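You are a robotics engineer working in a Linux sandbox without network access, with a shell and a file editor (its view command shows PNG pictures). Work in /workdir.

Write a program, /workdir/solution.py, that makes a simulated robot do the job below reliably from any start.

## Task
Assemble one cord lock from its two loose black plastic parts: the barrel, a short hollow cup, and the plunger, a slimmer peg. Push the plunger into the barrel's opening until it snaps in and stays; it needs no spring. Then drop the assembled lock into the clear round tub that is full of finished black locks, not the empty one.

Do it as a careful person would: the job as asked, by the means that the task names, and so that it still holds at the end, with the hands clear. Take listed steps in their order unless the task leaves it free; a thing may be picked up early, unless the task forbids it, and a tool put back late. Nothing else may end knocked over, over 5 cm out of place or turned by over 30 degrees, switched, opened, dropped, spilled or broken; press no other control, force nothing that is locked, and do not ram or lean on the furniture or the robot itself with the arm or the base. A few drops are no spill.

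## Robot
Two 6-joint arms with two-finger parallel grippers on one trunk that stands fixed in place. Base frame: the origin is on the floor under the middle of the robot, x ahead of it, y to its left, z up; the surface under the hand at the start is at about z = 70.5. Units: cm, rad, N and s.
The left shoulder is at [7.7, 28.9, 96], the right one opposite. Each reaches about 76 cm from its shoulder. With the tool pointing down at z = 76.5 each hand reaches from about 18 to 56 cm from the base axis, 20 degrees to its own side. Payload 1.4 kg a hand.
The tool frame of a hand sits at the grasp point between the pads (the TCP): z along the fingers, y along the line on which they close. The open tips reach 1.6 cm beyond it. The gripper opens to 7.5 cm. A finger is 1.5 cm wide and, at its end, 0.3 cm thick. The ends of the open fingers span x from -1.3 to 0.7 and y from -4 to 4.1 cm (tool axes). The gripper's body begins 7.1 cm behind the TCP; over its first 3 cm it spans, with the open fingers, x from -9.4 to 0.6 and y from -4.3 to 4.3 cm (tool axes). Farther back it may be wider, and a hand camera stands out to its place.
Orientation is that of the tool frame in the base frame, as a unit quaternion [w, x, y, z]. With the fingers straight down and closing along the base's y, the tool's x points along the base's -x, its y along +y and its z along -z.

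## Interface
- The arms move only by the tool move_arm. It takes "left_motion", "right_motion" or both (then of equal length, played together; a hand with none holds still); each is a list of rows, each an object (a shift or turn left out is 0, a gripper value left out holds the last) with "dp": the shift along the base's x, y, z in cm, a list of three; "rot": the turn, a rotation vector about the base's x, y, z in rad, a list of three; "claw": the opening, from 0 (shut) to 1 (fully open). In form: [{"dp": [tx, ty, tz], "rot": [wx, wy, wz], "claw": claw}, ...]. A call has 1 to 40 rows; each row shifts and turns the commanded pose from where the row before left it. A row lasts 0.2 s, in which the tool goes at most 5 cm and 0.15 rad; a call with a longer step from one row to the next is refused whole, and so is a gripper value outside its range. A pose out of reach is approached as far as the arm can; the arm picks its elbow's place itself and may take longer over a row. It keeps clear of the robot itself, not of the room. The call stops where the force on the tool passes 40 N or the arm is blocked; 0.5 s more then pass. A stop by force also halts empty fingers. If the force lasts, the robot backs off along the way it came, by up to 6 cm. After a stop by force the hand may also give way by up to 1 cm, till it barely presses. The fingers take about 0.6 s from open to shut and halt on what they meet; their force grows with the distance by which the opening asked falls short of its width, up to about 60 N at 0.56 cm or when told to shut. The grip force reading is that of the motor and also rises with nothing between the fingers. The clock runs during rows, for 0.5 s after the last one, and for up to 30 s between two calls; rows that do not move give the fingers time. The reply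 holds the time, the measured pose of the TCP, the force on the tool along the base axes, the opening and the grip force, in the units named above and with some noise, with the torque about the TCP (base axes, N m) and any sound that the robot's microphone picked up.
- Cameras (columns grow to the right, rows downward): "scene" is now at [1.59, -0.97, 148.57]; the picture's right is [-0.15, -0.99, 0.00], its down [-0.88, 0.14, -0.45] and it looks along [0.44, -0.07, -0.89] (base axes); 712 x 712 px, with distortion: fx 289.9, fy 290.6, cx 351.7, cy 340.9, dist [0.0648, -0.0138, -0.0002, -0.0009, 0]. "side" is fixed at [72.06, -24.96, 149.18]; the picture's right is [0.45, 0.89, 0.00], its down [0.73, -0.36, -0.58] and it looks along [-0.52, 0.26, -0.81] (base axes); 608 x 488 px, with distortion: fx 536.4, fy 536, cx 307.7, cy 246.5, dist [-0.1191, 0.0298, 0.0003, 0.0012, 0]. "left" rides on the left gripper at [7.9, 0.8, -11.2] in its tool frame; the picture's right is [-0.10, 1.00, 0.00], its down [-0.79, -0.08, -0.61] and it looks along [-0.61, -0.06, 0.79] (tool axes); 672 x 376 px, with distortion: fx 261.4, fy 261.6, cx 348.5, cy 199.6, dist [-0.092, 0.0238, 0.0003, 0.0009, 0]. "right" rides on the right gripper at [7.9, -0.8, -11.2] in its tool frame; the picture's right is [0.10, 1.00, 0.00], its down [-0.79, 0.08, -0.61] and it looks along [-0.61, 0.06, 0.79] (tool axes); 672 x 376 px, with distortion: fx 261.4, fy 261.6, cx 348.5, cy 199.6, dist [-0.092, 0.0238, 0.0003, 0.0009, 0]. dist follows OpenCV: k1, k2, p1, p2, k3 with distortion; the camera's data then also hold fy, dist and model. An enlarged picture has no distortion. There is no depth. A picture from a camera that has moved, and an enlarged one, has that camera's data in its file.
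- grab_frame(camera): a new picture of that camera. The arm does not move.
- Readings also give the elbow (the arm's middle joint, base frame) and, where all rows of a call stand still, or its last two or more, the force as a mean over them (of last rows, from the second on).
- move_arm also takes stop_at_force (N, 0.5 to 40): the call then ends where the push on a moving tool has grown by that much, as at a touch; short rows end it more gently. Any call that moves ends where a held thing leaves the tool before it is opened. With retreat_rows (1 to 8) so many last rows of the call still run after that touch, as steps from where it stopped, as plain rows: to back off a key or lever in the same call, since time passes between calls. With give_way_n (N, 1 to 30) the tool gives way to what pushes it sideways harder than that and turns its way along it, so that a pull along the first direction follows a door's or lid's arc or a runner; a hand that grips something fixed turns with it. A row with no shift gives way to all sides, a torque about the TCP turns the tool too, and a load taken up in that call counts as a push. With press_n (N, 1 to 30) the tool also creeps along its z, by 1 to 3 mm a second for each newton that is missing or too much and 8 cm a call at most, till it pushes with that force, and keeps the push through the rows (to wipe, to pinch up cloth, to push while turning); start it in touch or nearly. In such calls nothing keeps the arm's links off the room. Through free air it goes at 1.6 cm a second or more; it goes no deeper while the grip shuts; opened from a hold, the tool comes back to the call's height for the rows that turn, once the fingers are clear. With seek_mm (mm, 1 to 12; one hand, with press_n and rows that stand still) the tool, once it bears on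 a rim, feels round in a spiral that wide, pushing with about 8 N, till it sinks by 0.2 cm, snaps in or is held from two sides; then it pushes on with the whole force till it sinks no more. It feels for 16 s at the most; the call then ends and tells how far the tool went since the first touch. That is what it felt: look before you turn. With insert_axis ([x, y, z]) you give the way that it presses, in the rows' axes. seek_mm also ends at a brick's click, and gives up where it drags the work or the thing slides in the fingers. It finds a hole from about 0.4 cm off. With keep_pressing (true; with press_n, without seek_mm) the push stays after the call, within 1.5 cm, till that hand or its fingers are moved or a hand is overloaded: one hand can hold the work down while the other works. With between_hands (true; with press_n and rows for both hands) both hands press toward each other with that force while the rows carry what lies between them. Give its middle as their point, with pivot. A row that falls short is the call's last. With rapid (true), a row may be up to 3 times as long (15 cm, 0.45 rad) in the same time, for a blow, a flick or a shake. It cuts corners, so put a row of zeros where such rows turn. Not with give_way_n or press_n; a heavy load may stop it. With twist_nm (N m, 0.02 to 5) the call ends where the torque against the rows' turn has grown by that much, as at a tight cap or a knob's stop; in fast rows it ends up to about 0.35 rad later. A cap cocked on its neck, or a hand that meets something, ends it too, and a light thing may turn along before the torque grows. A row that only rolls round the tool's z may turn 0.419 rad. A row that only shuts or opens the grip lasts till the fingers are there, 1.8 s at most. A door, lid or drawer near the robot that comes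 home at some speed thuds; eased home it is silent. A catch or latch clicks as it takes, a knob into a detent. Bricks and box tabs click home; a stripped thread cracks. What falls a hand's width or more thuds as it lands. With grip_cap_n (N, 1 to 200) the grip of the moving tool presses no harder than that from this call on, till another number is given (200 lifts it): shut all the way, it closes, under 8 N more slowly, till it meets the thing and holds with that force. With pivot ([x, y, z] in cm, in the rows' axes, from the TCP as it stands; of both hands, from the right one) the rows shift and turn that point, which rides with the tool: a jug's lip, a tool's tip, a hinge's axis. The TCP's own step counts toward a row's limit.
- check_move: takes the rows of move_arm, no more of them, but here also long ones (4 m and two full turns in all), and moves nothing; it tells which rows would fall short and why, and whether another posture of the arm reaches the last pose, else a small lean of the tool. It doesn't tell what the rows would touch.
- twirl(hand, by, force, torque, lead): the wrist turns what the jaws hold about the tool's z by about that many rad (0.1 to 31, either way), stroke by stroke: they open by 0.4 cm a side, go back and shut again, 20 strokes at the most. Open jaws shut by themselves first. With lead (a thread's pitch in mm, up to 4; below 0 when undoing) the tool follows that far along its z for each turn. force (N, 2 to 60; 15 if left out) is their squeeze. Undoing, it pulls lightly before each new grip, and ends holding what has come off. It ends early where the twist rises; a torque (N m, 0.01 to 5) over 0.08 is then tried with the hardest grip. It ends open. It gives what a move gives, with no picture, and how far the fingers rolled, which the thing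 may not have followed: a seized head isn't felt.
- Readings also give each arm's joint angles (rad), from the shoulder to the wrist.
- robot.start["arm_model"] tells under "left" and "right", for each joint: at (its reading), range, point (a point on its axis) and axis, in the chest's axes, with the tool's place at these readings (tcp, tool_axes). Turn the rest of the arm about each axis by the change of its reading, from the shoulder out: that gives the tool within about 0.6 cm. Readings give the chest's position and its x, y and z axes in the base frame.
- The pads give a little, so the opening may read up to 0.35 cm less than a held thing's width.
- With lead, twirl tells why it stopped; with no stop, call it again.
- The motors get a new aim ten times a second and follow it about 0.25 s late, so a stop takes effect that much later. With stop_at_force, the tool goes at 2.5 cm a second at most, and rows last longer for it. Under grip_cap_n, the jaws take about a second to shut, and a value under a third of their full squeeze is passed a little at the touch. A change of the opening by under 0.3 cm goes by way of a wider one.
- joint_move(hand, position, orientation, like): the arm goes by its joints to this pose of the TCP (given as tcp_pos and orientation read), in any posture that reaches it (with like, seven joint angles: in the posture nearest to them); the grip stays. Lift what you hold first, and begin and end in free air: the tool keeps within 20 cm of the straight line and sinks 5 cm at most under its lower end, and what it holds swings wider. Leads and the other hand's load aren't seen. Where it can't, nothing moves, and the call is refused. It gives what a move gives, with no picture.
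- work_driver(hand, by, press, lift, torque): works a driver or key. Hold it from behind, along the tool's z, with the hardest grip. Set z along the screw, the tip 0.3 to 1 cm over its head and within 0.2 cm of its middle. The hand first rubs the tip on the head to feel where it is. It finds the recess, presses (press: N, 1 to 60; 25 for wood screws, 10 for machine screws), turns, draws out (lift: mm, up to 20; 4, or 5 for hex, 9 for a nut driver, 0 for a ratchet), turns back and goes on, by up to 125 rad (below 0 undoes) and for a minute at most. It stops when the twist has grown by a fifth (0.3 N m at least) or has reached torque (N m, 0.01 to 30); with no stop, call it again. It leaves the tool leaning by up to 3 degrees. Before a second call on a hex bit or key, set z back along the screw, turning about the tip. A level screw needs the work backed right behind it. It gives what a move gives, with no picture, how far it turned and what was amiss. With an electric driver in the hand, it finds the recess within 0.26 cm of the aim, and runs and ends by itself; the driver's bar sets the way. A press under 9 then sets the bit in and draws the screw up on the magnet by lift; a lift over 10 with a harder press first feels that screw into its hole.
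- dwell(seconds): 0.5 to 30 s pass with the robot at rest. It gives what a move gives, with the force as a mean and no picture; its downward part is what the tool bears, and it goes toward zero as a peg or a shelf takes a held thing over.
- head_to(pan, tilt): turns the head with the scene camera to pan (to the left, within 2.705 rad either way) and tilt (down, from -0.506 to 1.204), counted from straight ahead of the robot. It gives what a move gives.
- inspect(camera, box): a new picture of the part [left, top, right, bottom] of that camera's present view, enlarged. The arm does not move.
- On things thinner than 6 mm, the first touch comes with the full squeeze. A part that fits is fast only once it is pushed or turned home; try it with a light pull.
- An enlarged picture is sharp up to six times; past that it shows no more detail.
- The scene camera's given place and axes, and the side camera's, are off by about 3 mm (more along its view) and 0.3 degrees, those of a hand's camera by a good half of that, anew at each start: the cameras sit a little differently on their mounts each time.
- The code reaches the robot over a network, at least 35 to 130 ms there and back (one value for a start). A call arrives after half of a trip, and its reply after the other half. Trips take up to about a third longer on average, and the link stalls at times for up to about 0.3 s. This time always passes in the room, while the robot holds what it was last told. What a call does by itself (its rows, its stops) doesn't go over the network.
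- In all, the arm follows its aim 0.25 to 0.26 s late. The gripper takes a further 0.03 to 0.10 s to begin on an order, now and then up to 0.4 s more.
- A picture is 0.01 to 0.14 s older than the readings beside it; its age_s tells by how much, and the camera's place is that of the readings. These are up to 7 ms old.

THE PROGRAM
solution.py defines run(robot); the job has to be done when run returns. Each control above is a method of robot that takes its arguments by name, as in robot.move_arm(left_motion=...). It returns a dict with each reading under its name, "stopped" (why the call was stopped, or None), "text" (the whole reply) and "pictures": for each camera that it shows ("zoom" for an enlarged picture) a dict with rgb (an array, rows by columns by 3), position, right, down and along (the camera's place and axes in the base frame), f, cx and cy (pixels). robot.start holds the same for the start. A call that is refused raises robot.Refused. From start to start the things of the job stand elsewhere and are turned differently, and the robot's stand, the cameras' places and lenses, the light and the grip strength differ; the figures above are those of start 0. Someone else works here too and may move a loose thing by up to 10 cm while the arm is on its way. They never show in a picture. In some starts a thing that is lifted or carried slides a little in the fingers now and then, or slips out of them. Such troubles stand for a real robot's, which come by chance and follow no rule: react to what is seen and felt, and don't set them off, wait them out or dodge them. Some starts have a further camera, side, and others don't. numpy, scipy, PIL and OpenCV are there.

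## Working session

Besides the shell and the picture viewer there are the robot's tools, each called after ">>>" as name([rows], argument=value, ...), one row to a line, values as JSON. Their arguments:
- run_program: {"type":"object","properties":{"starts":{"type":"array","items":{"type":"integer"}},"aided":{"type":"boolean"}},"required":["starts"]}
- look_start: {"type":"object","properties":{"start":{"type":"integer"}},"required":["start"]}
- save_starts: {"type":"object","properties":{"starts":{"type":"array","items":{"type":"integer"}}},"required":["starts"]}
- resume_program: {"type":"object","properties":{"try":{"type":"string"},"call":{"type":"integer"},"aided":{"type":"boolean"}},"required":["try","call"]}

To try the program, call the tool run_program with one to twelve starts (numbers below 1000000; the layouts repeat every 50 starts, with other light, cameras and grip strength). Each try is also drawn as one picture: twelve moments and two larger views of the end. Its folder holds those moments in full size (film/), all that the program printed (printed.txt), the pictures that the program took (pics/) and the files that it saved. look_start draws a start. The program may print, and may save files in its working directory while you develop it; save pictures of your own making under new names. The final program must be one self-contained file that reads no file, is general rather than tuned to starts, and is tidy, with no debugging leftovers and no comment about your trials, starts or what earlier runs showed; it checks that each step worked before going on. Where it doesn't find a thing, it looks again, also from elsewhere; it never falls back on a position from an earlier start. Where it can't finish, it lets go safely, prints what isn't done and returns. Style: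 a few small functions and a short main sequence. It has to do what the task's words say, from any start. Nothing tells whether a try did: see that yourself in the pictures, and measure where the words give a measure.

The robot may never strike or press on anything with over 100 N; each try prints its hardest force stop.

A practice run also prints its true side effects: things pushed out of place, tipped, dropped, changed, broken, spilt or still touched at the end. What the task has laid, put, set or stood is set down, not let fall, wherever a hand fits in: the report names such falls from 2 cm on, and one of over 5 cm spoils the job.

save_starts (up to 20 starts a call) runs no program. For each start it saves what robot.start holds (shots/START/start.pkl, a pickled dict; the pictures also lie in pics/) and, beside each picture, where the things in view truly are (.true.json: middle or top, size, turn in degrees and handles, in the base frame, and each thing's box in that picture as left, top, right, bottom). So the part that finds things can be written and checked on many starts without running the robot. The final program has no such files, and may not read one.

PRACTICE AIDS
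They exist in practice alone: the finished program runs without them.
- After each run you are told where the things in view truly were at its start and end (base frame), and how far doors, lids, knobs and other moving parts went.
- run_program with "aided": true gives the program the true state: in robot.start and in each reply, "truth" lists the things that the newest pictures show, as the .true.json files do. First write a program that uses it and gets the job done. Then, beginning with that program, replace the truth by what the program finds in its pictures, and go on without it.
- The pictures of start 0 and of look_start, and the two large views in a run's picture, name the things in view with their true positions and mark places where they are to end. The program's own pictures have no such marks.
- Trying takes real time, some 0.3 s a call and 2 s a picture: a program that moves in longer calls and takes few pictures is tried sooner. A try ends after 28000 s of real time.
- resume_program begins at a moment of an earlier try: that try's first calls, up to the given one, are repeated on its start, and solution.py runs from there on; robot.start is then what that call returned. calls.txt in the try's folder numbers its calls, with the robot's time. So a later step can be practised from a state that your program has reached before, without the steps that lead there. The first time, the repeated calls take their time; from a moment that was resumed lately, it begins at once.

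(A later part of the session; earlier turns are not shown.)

```bash
cd /workdir && cat mk.sh && wc -l main.py && sed -n 1,330p main.py
```

```text
#!/bin/sh
if [ "$1" = final ]; then grep -v '#dbg' main.py > solution.py; else cat main.py dbg2.py $1 > solution.py; fi
python3 -m py_compile solution.py
941 main.py
"""Assembles one cord lock and puts it into the tub of finished locks.

The head camera finds the things. The left hand's camera then measures each part by fitting its outline, and steers
the grip, the way into the bore and the check of the snap. Lengths are in cm, angles in rad, forces in N.
"""
from collections import namedtuple
from contextlib import suppress

import cv2
import numpy as np
from scipy.ndimage import map_coordinates
from scipy.spatial.transform import Rotation

UP = np.array([0.0, 0.0, 1.0])
TABLE = 70.5
TUB_RADIUS, TUB_RIM, TUB_FILL = 6.8, 6.6, 4.2  # heights above the table
CELL = 0.15  # grid of the table's chart
LOOKOUTS = (None, None, (36, 15), (40, -8), (48, 10))  # whence to look after each vain search; None is the head
ATTEMPTS = 14

JOINTS = [0, 1, 3, 4, 5, 6]  # the joints that move
STIFFNESS = np.array([8000, 8000, 8000, 1050, 1000, 1000])  # N cm / rad
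FINE = [1, 3, 4]  # shoulder, wrist pitch and wrist yaw make the small moves
CREEP, PLAY = 0.1, np.array([1.8, 0.6])  # their least step; the play that friction leaves to the first two
FINGERTIP = np.array([0.55, 0.0, 1.6])  # the fingers' corner on the camera's side, in tool axes
TILTS = (0.6, 0.65, 0.7, 0.75, 0.8, 0.85, 0.9, 0.95)  # outward tilts of the tool, for a view from the side
TILT_RANGE = (-0.66, 1.0)  # beyond it the gripper's body or its camera comes too near the table
LEAN = 0.3  # of the plunger while its edge goes into the bore
ROLL = 1.2  # of the tool over the tub, so that the lock lands on its round side

LENGTH = 1.5  # of either part
SEAT = 0.69  # how deep the plunger sits once it has snapped in
ENTERED = 0.42  # from this depth on it cannot be resting on the rim
GRIP_HEIGHT = 0.95  # of the fingers' corner above the plunger's tip
BY_THE_END, BY_THE_BALL = (-0.25, 0, -0.23), (-0.45, 0, -0.25)  # where a fallen part is held, from that corner
LYING = 1.47  # between a lying part's axis and the vertical

# The parts are bodies of revolution: convex solids given as (radius, height) pairs, and the slants in which they rest.
Shape = namedtuple("Shape", "name solids bore slants")
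BALL = [(.527, 0), (.719, .193), (.831, .467), (.907, .74), (.856, .994), (.674, 1.328), (.507, LENGTH)]
SHAFT, HEAD = [(.38, 0), (.405, .03), (.405, 1.3)], [(.525, 1.24), (.546, 1.37), (.495, LENGTH)]
SEATED_BALL = [(radius, height + SEAT - LENGTH) for radius, height in BALL]
BARREL = Shape("barrel", [BALL], [(.459, LENGTH)], (0, 1.07, 1.4, 1.75))
PLUNGER = Shape("plunger", [SHAFT, HEAD], None, (0, LYING, np.pi))
LOCK = Shape("lock", [SEATED_BALL, SHAFT, HEAD], None, (0, 1.8))  # measured from the plunger's tip


class Setback(Exception):
    """A step did not work out."""


class NotFound(Setback):
    """A thing was not seen."""


class BadGrip(Setback):
    """What the fingers hold has to be set down and gripped anew."""


# ---------------------------------------------------------------- geometry

def unit(v):
    return np.asarray(v, float) / np.linalg.norm(v)


def turn(vector):
    return cv2.Rodrigues(np.asarray(vector, float))[0]


def rotvec(matrix):
    return Rotation.from_matrix(matrix).as_rotvec()


def swing(a, b):
    """The shortest turn that takes direction a to direction b."""
    normal = np.cross(a, b) + [1e-12, 0, 0]
    return turn(unit(normal) * np.arctan2(np.linalg.norm(normal), np.dot(a, b)))


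def heading(yaw):
    return np.array([np.cos(yaw), np.sin(yaw), 0.0])


def attitude(yaw, tilt):
    """Tool axes with the fingers tilted from straight down toward this heading, closing across it."""
    return turn([0, 0, yaw]) @ turn([0, -tilt, 0]) @ np.diag([-1.0, 1.0, -1.0])


def apart(a, b):
    return np.linalg.norm((a - b)[..., :2], axis=-1)


class Part(namedtuple("Part", "shape foot axis")):
    """A shape with the middle of its lower end and its direction."""

    def at(self, height):
        return self.foot + height * self.axis

    def placed(self, origin, axes):
        return Part(self.shape, origin + axes @ self.foot, axes @ self.axis)

    def relative(self, origin, axes):
        return Part(self.shape, axes.T @ (self.foot - origin), axes.T @ self.axis)

    def points(self, profile):
        angles = np.linspace(0, 2 * np.pi, 40, endpoint=False)
        rings = [np.c_[r * np.cos(angles), r * np.sin(angles), np.full(40, h)] for r, h in profile]
        return self.foot + np.vstack(rings) @ swing(UP, self.axis).T

    def slant(self):
        return np.arccos(np.clip(self.axis[2], -1, 1))

    def lowest(self):
        return self.points(sum(self.shape.solids, []))[:, 2].min()


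def resting(shape, spot):
    """The ways in which a part may stand or lie at a spot."""
    axes = [np.sin(slant) * heading(yaw) + np.cos(slant) * UP for slant in shape.slants
            for yaw in np.linspace(0, 2 * np.pi, 12 if 0 < slant < np.pi else 1, endpoint=False)]
    return [Part(shape, spot - np.mean(shape.solids[0], axis=0)[1] * axis, axis) for axis in axes]


# ---------------------------------------------------------------- pictures

class View:
    """A picture with its camera; `hidden` marks the pixels that are known to show something else."""

    def __init__(self, picture):
        self.rgb = picture["rgb"]
        self.eye = np.array(picture["position"], float)
        self.axes = Rotation.from_matrix(np.transpose([picture[k] for k in ("right", "down", "along")])).as_matrix()
        self.f, self.centre = picture["f"], np.array([picture["cx"], picture["cy"]])
        self.dist = picture.get("dist", [0, 0])
        self.light = cv2.GaussianBlur(np.sqrt(self.rgb[..., 0] + np.float32(4)), (0, 0), 1.0)
        self.hidden = np.zeros(self.light.shape, np.uint8)

    def changed(self, **fields):
        other = View.__new__(View)
        other.__dict__.update(self.__dict__, **fields)
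        return other

    def project(self, points):
        v = (points - self.eye) @ self.axes
        xy = v[..., :2] / v[..., 2:]
        r2 = (xy ** 2).sum(-1, keepdims=True)
        return xy * (1 + self.dist[0] * r2 + self.dist[1] * r2 ** 2) * self.f + self.centre

    def ray(self, uv):
        """The direction through a pixel of an enlarged picture, with depth 1."""
        return self.axes @ np.append((uv - self.centre) / self.f, 1.0)

    def depth(self, point):
        return (point - self.eye) @ self.axes[:, 2]

    def hull(self, points):
        return points[cv2.convexHull(self.project(points).astype(np.float32), returnPoints=False)[:, 0]]

    def mask(self, solids):
        mask = np.zeros(self.light.shape, np.uint8)
        for points in solids:
            cv2.fillConvexPoly(mask, np.int32(self.project(self.hull(points)) * 16), 1, shift=4)
        return mask

    def silhouette(self, part):
        return self.mask([part.points(profile) for profile in part.shape.solids])

    def without(self, part):
        return self.changed(hidden=self.hidden | cv2.dilate(self.silhouette(part), np.ones((7, 7))))


def enlarge(robot, camera, lens, points, zoom):
    """A new picture of the camera's view round one or more points, enlarged as far as they all stay in it."""
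    size, uv = np.array(lens.rgb.shape[1::-1]), lens.project(np.atleast_2d(points))
    half = size / 2 * np.clip((np.ptp(uv, axis=0) / size).max(), 1 / zoom, 1)
    middle = np.clip((uv.min(0) + uv.max(0)) / 2, half, size - half)
    box = np.r_[middle - half, middle + half].clip(0).tolist()
    return View(robot.inspect(camera=camera, box=box)["pictures"]["zoom"])


def peaks(score, least, spacing):
    """The places (row, column) where the score is highest, in falling order."""
    score = score.copy()
    while score.max() > least:
        row, column = np.unravel_index(score.argmax(), score.shape)
        yield row, column
        cv2.circle(score, (column, row), int(spacing), -1, -1)


# ---------------------------------------------------------------- measuring a part by its outline

def outline(view, points):
    """Evenly spaced points of a convex solid's outline, with their outward normals in the picture."""
    points = view.hull(points)
    points = np.vstack([points, points[:1]])
    sides = np.diff(view.project(points), axis=0)
    lengths = np.linalg.norm(sides, axis=1)
    ends = np.r_[0, np.cumsum(lengths)]
    along = np.arange(0, ends[-1], 2.5)
    k = np.searchsorted(ends, along, side="right") - 1
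    share = ((along - ends[k]) / lengths[k])[:, None]
    return points[k] * (1 - share) + points[k + 1] * share, np.c_[sides[k, 1], -sides[k, 0]] / lengths[k, None]


def edges(view, uv, normals, reach):
    """Where along each normal the picture brightens most, and how strongly."""
    steps = np.arange(-reach - 0.5, reach + 0.6, 0.5)
    spots = uv[:, None] + steps[:, None] * normals[:, None]
    values = map_coordinates(view.light, [spots[..., 1], spots[..., 0]], order=1, mode="nearest")
    rise, steps = values[:, 2:] - values[:, :-2], steps[1:-1]
    k = np.argmax(rise * (1 - 0.5 * (steps / reach) ** 2), axis=1).clip(1, len(steps) - 2)
    a, b, c = (rise[np.arange(len(k)), k + d] for d in (-1, 0, 1))
    return steps[k] + 0.5 * np.clip(0.5 * (a - c) / np.minimum(a - 2 * b + c, -1e-6), -1, 1), b


def misfit(view, part, reach, with_bore):
    """For the visible points of the outline: how they shift with the part, how far off the edges lie, which count."""
    inside = cv2.erode(view.silhouette(part), np.ones((5, 5)))
    contours = [(solid, 0.3, view.hidden | inside) for solid in part.shape.solids]
    if with_bore and part.shape.bore and part.axis @ unit(view.eye - part.foot) > 0.15:
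        contours.append((part.shape.bore, 0.08, view.hidden))
    results = []
    for profile, least, hidden in contours:
        points, normals = outline(view, part.points(profile))
        uv = view.project(points)
        seen = map_coordinates(hidden, uv.T[::-1], order=0, cval=1) == 0
        if profile in (BALL, SEATED_BALL):  # its lower half mirrors the table
            seen &= points[:, 2] > part.at(np.mean(profile, axis=0)[1])[2] - 0.1
        points, normals, uv = points[seen], normals[seen], uv[seen]
        miss, strength = edges(view, uv, normals, reach)
        nudges = [*np.eye(3)] + [np.cross(d, points - part.foot) for d in np.eye(3)]
        slopes = [((view.project(points + 0.01 * d) - uv) * normals).sum(1) * 100 for d in nudges]
        results.append((np.transpose(slopes), miss, strength > least))
    return [np.concatenate(column) for column in zip(*results)]


def fit(view, guess, sway=0.1):
    """Fits a part's outline to the picture's edges: (share of the outline that was found, part)."""
    part, prior = guess, np.diag([2.0] * 3 + [4 / sway] * 3)
    for scale in (1, 1, .7, .5, .35, .25, .2, .15, .15):
        reach = max(2.0, 0.2 * scale * view.f / view.depth(part.foot))
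        slopes, miss, clear = misfit(view, part, reach, with_bore=scale < 1)
        pull = prior @ np.r_[guess.foot - part.foot, np.cross(part.axis, guess.axis)]
        change = np.zeros(6)
        for _ in range(5):
            weight = clear / (1 + ((miss - slopes @ change) / (0.4 + 3 * scale ** 2)) ** 2)
            change = np.linalg.solve(slopes.T * weight @ slopes + prior ** 2, slopes.T * weight @ miss + prior @ pull)
        part = Part(part.shape, part.foot + change[:3].clip(-1, 1), turn(change[3:]) @ part.axis)
    return np.sum(clear & (np.abs(miss) < 1.6)) / max(len(miss), 40), part


def matches(view, guess, slack):
    """Slides a part's silhouette over the picture, by up to slack: the parts at the places that are darkest for it."""
    depth, uv = view.depth(guess.foot), view.project(guess.foot)
    if depth < 5 or np.abs(uv - view.centre).max() > 3 * view.f:
        return
    shrink = min(1.0, 24 * depth / view.f)
    light = np.log(np.where(view.hidden, np.median(view.light), view.light))
    light = cv2.resize(light, None, fx=shrink, fy=shrink, interpolation=cv2.INTER_AREA)
    stamp = view.changed(f=view.f * shrink, centre=(view.centre - uv) * shrink + 70, light=np.zeros((141, 141)))
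    inside = stamp.silhouette(guess)
    ring = cv2.dilate(inside, np.ones((7, 7))) - inside
    score = cv2.filter2D(light, -1, np.float32(ring / ring.sum() - inside / inside.sum()))
    rows, columns = np.indices(score.shape)
    pixels = stamp.f / depth
    score[np.hypot(columns - uv[0] * shrink, rows - uv[1] * shrink) > slack * pixels] = 0
    for row, column in peaks(score, max(0.06, 0.5 * score.max()), pixels):
        yield guess._replace(foot=view.eye + depth * view.ray((np.array([column, row]) + 0.5) / shrink - 0.5))


def measure(view, guesses, slack):
    """The part that fits the picture best, from one or more guesses of how it stands; None if none fits."""
    fits = [(*fit(view, start), guess.slant()) for guess in guesses for start in matches(view, guess, slack)]
    scores = [(share - 0.8 * abs(part.slant() - slant), part) for share, part, slant in fits if share > 0.7]
    note(view, *max(scores, key=lambda score: score[0], default=max(fits, key=lambda f: f[0], default=(0, None))[:2]), scores)  #dbg
    return max(scores, key=lambda score: score[0], default=(0, None))[1]


# ---------------------------------------------------------------- finding things on the table

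def chart(view, height):
    """The picture spread out on a level plane above the table: (places, colours, where they are known)."""
    x, y = np.meshgrid(np.arange(18, 84, CELL), np.arange(-42, 44, CELL), indexing="ij")
    places = np.dstack([x, y, np.full_like(x, TABLE + height)])
    layers = cv2.remap(np.float32(np.dstack([view.rgb, 1 - view.hidden])), np.float32(view.project(places)), None, cv2.INTER_LINEAR)
    return places, layers[..., :3], (layers[..., 3] > 0.9) & (view.depth(places) > 0)


def ring_mean(image, inner, outer, sector=None):
    n = int(outer / CELL) + 1
    x, y = np.mgrid[-n:n + 1, -n:n + 1] * CELL
    kernel = (np.hypot(x, y) >= inner) & (np.hypot(x, y) <= outer)
    if sector is not None:
        kernel &= np.arctan2(y, x) // (np.pi / 4) % 8 == sector
    return cv2.filter2D(image, -1, np.float32(kernel / kernel.sum()))


def room_in(mask):
    """How far each place of the chart lies inside a mask."""
    return cv2.distanceTransform(np.pad(np.uint8(mask), 1), cv2.DIST_L2, 5)[1:-1, 1:-1] * CELL


def find_tubs(view):
    """The middles of the clear tubs' rims: (all of them, those with black contents)."""
    places, colours, known = chart(view, TUB_RIM)
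    pale = np.uint8(np.clip(150 * colours[..., 2] / (colours[..., 0] + 8), 0, 255))
    ridge = np.clip((np.float32(pale) - cv2.medianBlur(pale, 13)) / 9, -1, 1) * known
    rims = list(peaks(ring_mean(ridge, TUB_RADIUS - 0.15, TUB_RADIUS + 0.15), 0.42, 10 / CELL))
    dark = known & (ring_mean(colours[..., 0], 0, 3) < 0.45 * np.median(colours[known, 0]))
    return [places[at] for at in rims], [places[at] for at in rims if dark[at]]


def find_wood(colours, known):
    """Masks of the bare wood and of the whole table."""
    red, green, blue = cv2.split(colours)
    yellow = cv2.blur((green - blue) / (red + 8), (5, 5))
    wood = cv2.morphologyEx(np.uint8(yellow > 0.7 * np.median(yellow[known])), cv2.MORPH_OPEN, np.ones((9, 9)))
    contour = max(cv2.findContours(wood, cv2.RETR_EXTERNAL, cv2.CHAIN_APPROX_SIMPLE)[0], key=cv2.contourArea)
    return wood, cv2.fillConvexPoly(np.zeros_like(wood), cv2.convexHull(contour), 1)


def find_spots(view, tubs, shoulder):
    """The small black things on the table, the plainest first: (those as wide as a barrel, the slimmer ones)."""
    places, colours, known = chart(view, LENGTH / 2)
    table = (room_in(find_wood(colours, known)[1] & known) > 1.8) & (apart(places, shoulder) < 76)
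    light = np.log(np.maximum(colours[..., 0] / np.median(colours[known, 0]), 0.2))
    core, flank = ring_mean(light, 0, 0.4), ring_mean(light, 0.55, 0.85)
    around = np.sort([ring_mean(light, 1.4, 2.0, sector) for sector in range(8)], axis=0)[1]
    wide, slim = [], []
    for at in peaks((around - (2 * core + flank) / 3) * table, 0.3, 1.5 / CELL):
```

```bash
cd /workdir && sed -n 330,660p main.py
```

```text
    for at in peaks((around - (2 * core + flank) / 3) * table, 0.3, 1.5 / CELL):
        if all(apart(places[at], tub) > TUB_RADIUS for tub in tubs) and core[at] < -1.15:
            (wide if flank[at] - core[at] < 0.3 * (around[at] - core[at]) else slim).append(places[at])
            print("spot", places[at], "core %.2f flank %.2f around %.2f" % (core[at], flank[at], around[at]))  #dbg
    return wide, slim


def find_bare_place(view, shoulder):
    """The place in front of the shoulder that has the most bare table round it."""
    places, colours, known = chart(view, 0)
    handy = (np.abs(apart(places, shoulder) - 38) < 5) & (np.abs(places[..., 1] - shoulder[1]) < 6)
    return places[handy][room_in(find_wood(colours, known)[0] & known)[handy].argmax()]


def overview(robot):
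    lens = View(robot.grab_frame(camera="scene")["pictures"]["scene"])
    return enlarge(robot, "scene", lens, np.array([48.0, 2.0, TABLE]), 800 / lens.f)


class Scene:
    """What was last seen on the table; `height` is the table's height by the arm's own readings."""

    def __init__(self):
        self.tubs, self.full, self.wide, self.slim = [], [], [], []
        self.bare, self.height = None, TABLE


# ---------------------------------------------------------------- the arm

class Arm:
    """One arm with its model and its camera.

    `aim` is its commanded pose and `lag` how far it comes to rest from that. `skew` is the turn that makes up for the
    error of its readings, `held` the part in its fingers (in tool axes), `locked` whether the parts have snapped together.
    """

    def __init__(self, robot, side):
        self.robot, self.side, self.reply = robot, side, robot.start
        model, chest = robot.start["arm_model"][side], np.array(robot.start["chest position"])
        self.zero, self.range = np.array(model["at"])[JOINTS], np.array(model["range"])[JOINTS]
        self.pivots = np.array(model["point"])[JOINTS] + chest
        self.hinges = [unit(model["axis"][j]) for j in JOINTS]
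        self.rest = model["tcp"] + chest, Rotation.from_matrix(np.transpose(model["tool_axes"])).as_matrix()
        self.aim = tcp, axes = self.pose()
        self.lens = View(robot.start["pictures"][side])
        self.mount = axes.T @ (self.lens.eye - tcp), axes.T @ self.lens.axes
        self.shoulder, self.tip, self.skew, self.lag = self.pivots[0], FINGERTIP, np.eye(3), 0.4 * UP
        self.held, self.locked = None, False

    def read(self, name):
        return np.array(self.reply[f"{self.side}_{name}"])

    def pose(self):
        return self.read("tcp_pos"), Rotation.from_quat(np.roll(self.read("orientation"), -1)).as_matrix()

    def bearing(self, point):
        return np.arctan2(*(point - self.shoulder)[1::-1])

    def forward(self, angles):
        """The tool's place, axes and Jacobian at these joint angles."""
        rot, shift, pivots, hinges = np.eye(3), np.zeros(3), [], []
        for pivot, hinge, angle in zip(self.pivots, self.hinges, angles - self.zero):
            pivots.append(rot @ pivot + shift)
            hinges.append(rot @ hinge)
            rot = rot @ turn(hinge * angle)
            shift = pivots[-1] - rot @ pivot
        tcp = rot @ self.rest[0] + shift
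        return tcp, rot @ self.rest[1], np.vstack([np.cross(hinges, tcp - pivots).T, np.transpose(hinges)])

    def solve(self, tcp, axes, margin=0.0):
        """The joint angles for a pose, or None if it is out of reach."""
        angles = self.zero
        for _ in range(40):
            at, rot, jacobian = self.forward(angles)
            error = np.r_[tcp - at, 20 * rotvec(axes @ rot.T)]
            if np.linalg.norm(error) < 1e-3:
                return angles
            jacobian[3:] *= 20
            step = np.linalg.solve(jacobian.T @ jacobian + 0.05 * np.eye(6), jacobian.T @ error)
            angles = angles + step * min(1, 0.4 / np.abs(step).max())
            angles = np.clip(angles, self.range[:, 0] + margin, self.range[:, 1] - margin)
        return None

    def move(self, *poses, claw=None, step=3.0, wait=1):
        """Sends the tool along straight lines through the poses (place, axes)."""
        rows = []
        for tcp, axes in poses:
            shift, spin = tcp - self.aim[0], rotvec(axes @ self.aim[1].T)
            count = int(max(np.linalg.norm(shift) / step, np.linalg.norm(spin) / min(0.12, 0.2 * step))) + 1
            rows += [{"dp": (shift / count).tolist(), "rot": (spin / count).tolist()} for _ in range(count)]
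            self.aim = tcp, axes
        rows += [{"dp": [0, 0, 0]} for _ in range(wait)]
        if claw is not None:
            rows[0]["claw"] = claw
        for first in range(0, len(rows), 40):
            self.reply = self.robot.move_arm(**{f"{self.side}_motion": rows[first:first + 40]})
            CALLS[0] += 1  #dbg
            heard = self.reply.get("heard") or ""
            self.locked = (self.locked or "snap" in heard) and "pop" not in heard
            if heard: print("HEARD" if heard != "snap" else "heard", heard, self.reply["time_s"])  #dbg
            if self.reply["stopped"] or "out of reach" in self.reply["text"]:
                self.aim = self.pose()
                raise Setback(f"the arm stopped: {self.reply['stopped'] or 'out of reach'}")
        if self.held and self.read("gripper_width") < 0.4:
            self.held = None
            raise Setback("the fingers are empty")

    def rise(self, height, **options):
        tcp, axes = self.aim
        self.move((np.r_[tcp[:2], self.pose()[0][2] + height], axes), **options)

    def lower(self, tcp, axes):
        """Comes down on a pose from above, so that the joints' friction leaves the same lag as the time before."""
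        self.move((tcp - self.lag + 2.5 * UP, axes), (tcp - self.lag + 2.2 * UP, axes), step=1.5, wait=0)
        self.move((tcp - self.lag, axes), step=0.7)
        self.lag = self.lag + 0.8 * (self.pose()[0] - tcp)

    def angles(self, pose=None):
        """The joint angles of a pose, or of the commanded one."""
        angles = self.solve(*(pose or self.aim))
        if angles is None:
            raise Setback("the hand is at the end of its reach")
        return angles

    def strokes(self, point):
        """How a point in tool axes moves for each rad that the shoulder, the wrist's pitch or its yaw turns alone."""
        _, axes, jacobian = self.forward(self.angles())
        return (jacobian[:3] + np.cross(jacobian[3:].T, axes @ point).T)[:, FINE]

    def nudge(self, point, shift, tolerance):
        """Shifts a point in tool axes a little. Shoulder and pitch creep on until they have done their shares."""
        strokes = self.strokes(point)
        levers = np.linalg.norm(strokes, axis=0)
        angles, start = self.angles(), self.pose()[0]
        wanted = np.linalg.solve(strokes / levers, shift)
        steps, spent = np.array([0, 0, 0.7 * abs(wanted[2])]), np.zeros(3)
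        while True:
            done = np.linalg.solve(self.strokes(np.zeros(3)), self.pose()[0] - start) * levers
            left = (np.sign(wanted) * (wanted - done))[:2]
            steps[:2] = np.maximum(0.5 * left, CREEP) * (left > tolerance) * ((spent - np.abs(wanted))[:2] < PLAY)
            if not steps.any():
                return
            angles[FINE] += np.sign(wanted) * steps / levers
            self.move(self.forward(angles)[:2], step=0.4, wait=0)
            steps, spent = np.zeros(3), spent + steps

    def look(self, points, zoom):
        """An enlarged picture round some points, with the tool's pose and with the fingers marked as hidden."""
        tcp, axes = self.pose()
        lens = self.lens.changed(eye=tcp + axes @ self.mount[0], axes=axes @ self.mount[1])
        view = enlarge(self.robot, self.side, lens, points, zoom)
        axes = view.axes @ self.mount[1].T
        view.tool = view.eye - axes @ self.mount[0], axes
        gap = self.read("gripper_width") / 2
        finger = np.array([[x, gap + y, z] for x, y, z in [
            (.05, -.1, .12), (.05, .45, .12), (-1.3, -.1, .12), (-1.3, .45, .12),
            (.1, -.1, -6), (.1, 2.2, -6), (-6, -.1, -6), (-6, 2.2, -6)]])
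        view.hidden = view.mask([view.tool[0] + (self.tip + finger * [1, side, 1]) @ axes.T for side in (1, -1)])
        return view


def fingertip_ray(view, corner):
    """The direction in which the camera sees the end of the finger that should lie at this corner."""
    left, top = np.int32(view.project(corner)) - [40, 30]
    patch = view.light[top:top + 70, left:left + 80]
    dark = patch < (np.percentile(patch, 3) + np.percentile(patch, 70)) / 2
    labels = cv2.connectedComponents(dark.astype(np.uint8))[1]
    finger = labels == np.bincount(labels[-1], dark[-1]).argmax()
    end = np.flatnonzero(finger.any(1))[0]
    return unit(view.ray(np.array([left + np.nonzero(finger[end:end + 7])[1].mean(), top + end - 0.5])))


def find_fingertips(arm):
    """Measures, over bare table, where the open fingers' corners lie as the hand's camera sees them."""
    for place in ([36, 38], [42, 44], [38, 30]):
        arm.move((np.r_[place, TABLE + 16], attitude(0, 0.2)), claw=1.0, step=4, wait=2)
        view = arm.look(arm.pose()[0] + arm.pose()[1] @ FINGERTIP, 3.5)
        tcp, axes = view.tool
        rows, sides = [], []
        for side in (1, -1):
            corner = tcp + axes @ (FINGERTIP + [0, side * (arm.read("gripper_width") / 2 + 0.16), 0])
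            ray = fingertip_ray(view, corner)
            rows.extend(np.eye(3) - np.outer(ray, ray))
            sides.extend(rows[-3:] @ (view.eye - corner))
        shift = np.linalg.lstsq(rows, sides, rcond=None)[0]
        print("tip", axes.T @ shift, np.abs(rows @ shift - sides).max())  #dbg
        if np.linalg.norm(shift) < 0.55 and np.abs(rows @ shift - sides).max() < 0.03:
            arm.tip = FINGERTIP + axes.T @ shift
            return


# ---------------------------------------------------------------- getting about

def stance(arm, spot, tubs, choices):
    """Tool axes for the first (heading, tilt) in which the hand can work at a spot, clear of the tubs; or None."""
    for yaw, tilt in choices:
        axes, ahead = attitude(yaw, tilt) @ arm.skew, heading(yaw)
        poses = [(spot + shift - axes @ arm.tip, axes) for shift in (0.9 * ahead, -ahead, 8 * UP)]
        clear = all(apart(tub, spot - back * ahead) > TUB_RADIUS + 3.5 for tub in tubs for back in (8, 12, 16))
        if clear and all(arm.solve(*pose, margin=0.08) is not None for pose in poses):
            return axes
    return None


def facing(arm, spot, tubs, tilts=TILTS):
    """A stance with the first of these tilts that will do, and as straight out from the shoulder as may be."""
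    swerves = (0, .3, -.3, .6, -.6, .9, -.9)
    return stance(arm, spot, tubs, [(arm.bearing(spot) + swerve, tilt) for tilt in tilts for swerve in swerves])


def travel(arm, tcp, axes, tubs, **options):
    """Goes to a pose on a way that curves round the shoulder and passes over the tubs in between."""
    here, rot = arm.aim[0] - arm.shoulder, arm.aim[1]
    sweep = (arm.bearing(tcp) - arm.bearing(arm.aim[0])) * UP
    shift, spin = turn(-sweep) @ (tcp - arm.shoulder) - here, rotvec(turn(-sweep) @ axes @ rot.T)
    way = [(arm.shoulder + turn(k * sweep) @ (here + k * shift), turn(k * sweep) @ turn(k * spin) @ rot)
           for k in np.linspace(0, 1, 7)]
    hand = [place - back * tool[:, 2] for place, tool in way for back in (0, 8, 16)]
    if any(apart(point, tub) < TUB_RADIUS + 5 for point in hand for tub in tubs):
        way = [(np.maximum(place, [-np.inf, -np.inf, TABLE + TUB_RIM + 6.5]), tool) for place, tool in way]
    arm.move(*[pose for pose in way if arm.solve(*pose) is not None], (tcp, axes), **options)


def park(arm, scene):
    """Takes the hand out of the head camera's view; with a part in it, it stays low over bare table."""
    if arm.held:
        axes = attitude(0, TILTS[0])
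        travel(arm, scene.bare + 5 * UP - axes @ arm.tip, axes, scene.tubs)
    else:
        side = np.sign(arm.shoulder[1])
        travel(arm, np.array([22, 50 * side, TABLE + 28]), attitude(0.9 * side, 0.1), scene.tubs, step=4)


def survey(arm, scene, lookout=None):
    """Finds the tubs and the loose parts with the head camera, or else with the hand's camera from a lookout."""
    park(arm, scene)
    view = overview(arm.robot)
    scene.tubs, scene.full = find_tubs(view)
    if not arm.held:
        scene.bare = find_bare_place(view, arm.shoulder)
    if lookout:
        travel(arm, np.r_[lookout, TABLE + 20], attitude(0, 0), scene.tubs)
        view = arm.look(np.r_[lookout, TABLE], zoom=1)
        view = view.without(arm.held.placed(*view.tool)) if arm.held else view
        scene.full = scene.full or find_tubs(view)[1]
    scene.wide, scene.slim = find_spots(view, scene.tubs, arm.shoulder)


def glimpse(arm, guesses):
    """Searches the hand camera's wider view for a part; None if it is not there."""
    view = arm.look(guesses[0].at(LENGTH / 2), zoom=3)
    guesses = [guess for guess in guesses if not guess.shape.bore or guess.axis @ (view.eye - guess.foot) > 0]
    keep(view.without(arm.held.placed(*view.tool)) if arm.held else view, guesses)  #dbg
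    return measure(view.without(arm.held.placed(*view.tool)) if arm.held else view, guesses, slack=3.5)


def find_part(arm, scene, shapes, spots, tilts):
    """Takes the hand to one spot after another until what its camera sees there is most like one of these shapes."""
    for spot in spots[:3]:
        axes = facing(arm, spot, scene.tubs, tilts)
        if axes is None:
            continue
        hover = spot + (3.5 if arm.held else 2) * UP - axes @ (arm.tip + [0, 0, 4])
        travel(arm, hover, axes, scene.tubs, claw=None if arm.held else 1.0)
        part = glimpse(arm, [guess for shape in (BARREL, PLUNGER, LOCK) for guess in resting(shape, spot)])
        if part and part.shape in shapes and abs(part.lowest() - TABLE) < 2.5:
            scene.height = part.lowest()
            return part
    raise NotFound(f"no {shapes[0].name} is to be seen within reach")


# ---------------------------------------------------------------- gripping and letting go

def grip(arm, scene, part, axes, height, inset=(0, 0, 0)):
    """Grips a part and lifts it. Its axis, at this height, comes to lie by inset from the fingers' corner."""
    if axes is None:
        raise Setback(f"the {part.shape.name} is out of reach")
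    point = arm.tip + inset
    travel(arm, part.at(height) + 3.5 * UP - axes @ point, axes, [], claw=0.5 if part.shape is LOCK else 0.33)
    part = glimpse(arm, [part])
    if part:
        arm.lower(part.at(height) + 1.2 * UP - axes @ point, axes)
    for _ in range(25):
        view = part and arm.look(part.at(LENGTH / 2), zoom=5.5)
        part = part and measure(view, [part], slack=1.2)
        if part is None:
            raise Setback("the part has gone from under the fingers")
        miss = part.at(height) - view.tool[0] - view.tool[1] @ point
        print("grip miss", miss, "calls", CALLS[0])  #dbg
        if np.hypot(*miss[:2]) < 0.13 and abs(miss[2]) < 0.1:
            arm.held, scene.height = part.relative(*view.tool), part.lowest()
            arm.move(claw=0, wait=6)
            arm.rise(3.5, step=1)
            return
        arm.nudge(point, miss, np.array([0.06, 0.06]))
    raise Setback("the fingers do not come to rest at the part")


def check_grip(arm, view=None):
    """Measures anew how the plunger sits in the fingers."""
    view = view or arm.look(arm.held.placed(*arm.pose()).at(LENGTH / 2), zoom=5.5)
    plunger = arm.held.placed(*view.tool)
    axes = [turn(angle * view.tool[1][:, 1]) @ plunger.axis for angle in (-0.6, -0.3, 0.3, 0.6)]
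    turned = [Part(PLUNGER, plunger.at(1.3) - 1.3 * axis, axis) for axis in axes]
    plunger = measure(view, [plunger], slack=0.8) or measure(view, turned, slack=0.8)
    if plunger is None:
        raise BadGrip("the plunger has turned in the fingers")
    arm.held = plunger.relative(*view.tool)
    print(" held", arm.held.foot, arm.held.axis, "width", arm.read("gripper_width"))  #dbg


def upright_tilt(arm):
    """The tool's tilt at which the held part is upright."""
    return np.arctan2(-arm.held.axis[0], -arm.held.axis[2])


def touch_down(arm):
    """Lowers the hand until the table stops it, and takes the push off again."""
    heights = []
    while len(heights) < 8 or heights[-5] - heights[-1] > 0.2:
        if len(heights) > 30:
            raise Setback("there is no table under the hand")
        arm.move((arm.aim[0] - 0.25 * UP, arm.aim[1]), wait=0)
        heights.append(arm.pose()[0][2])
    print("touch", np.round(heights, 2), arm.aim[0])  #dbg
    arm.move((arm.aim[0] + 0.7 * UP, arm.aim[1]))


def let_go(arm):
    """Opens the fingers a little, draws them back, and then opens them all the way."""
    arm.held = None
```

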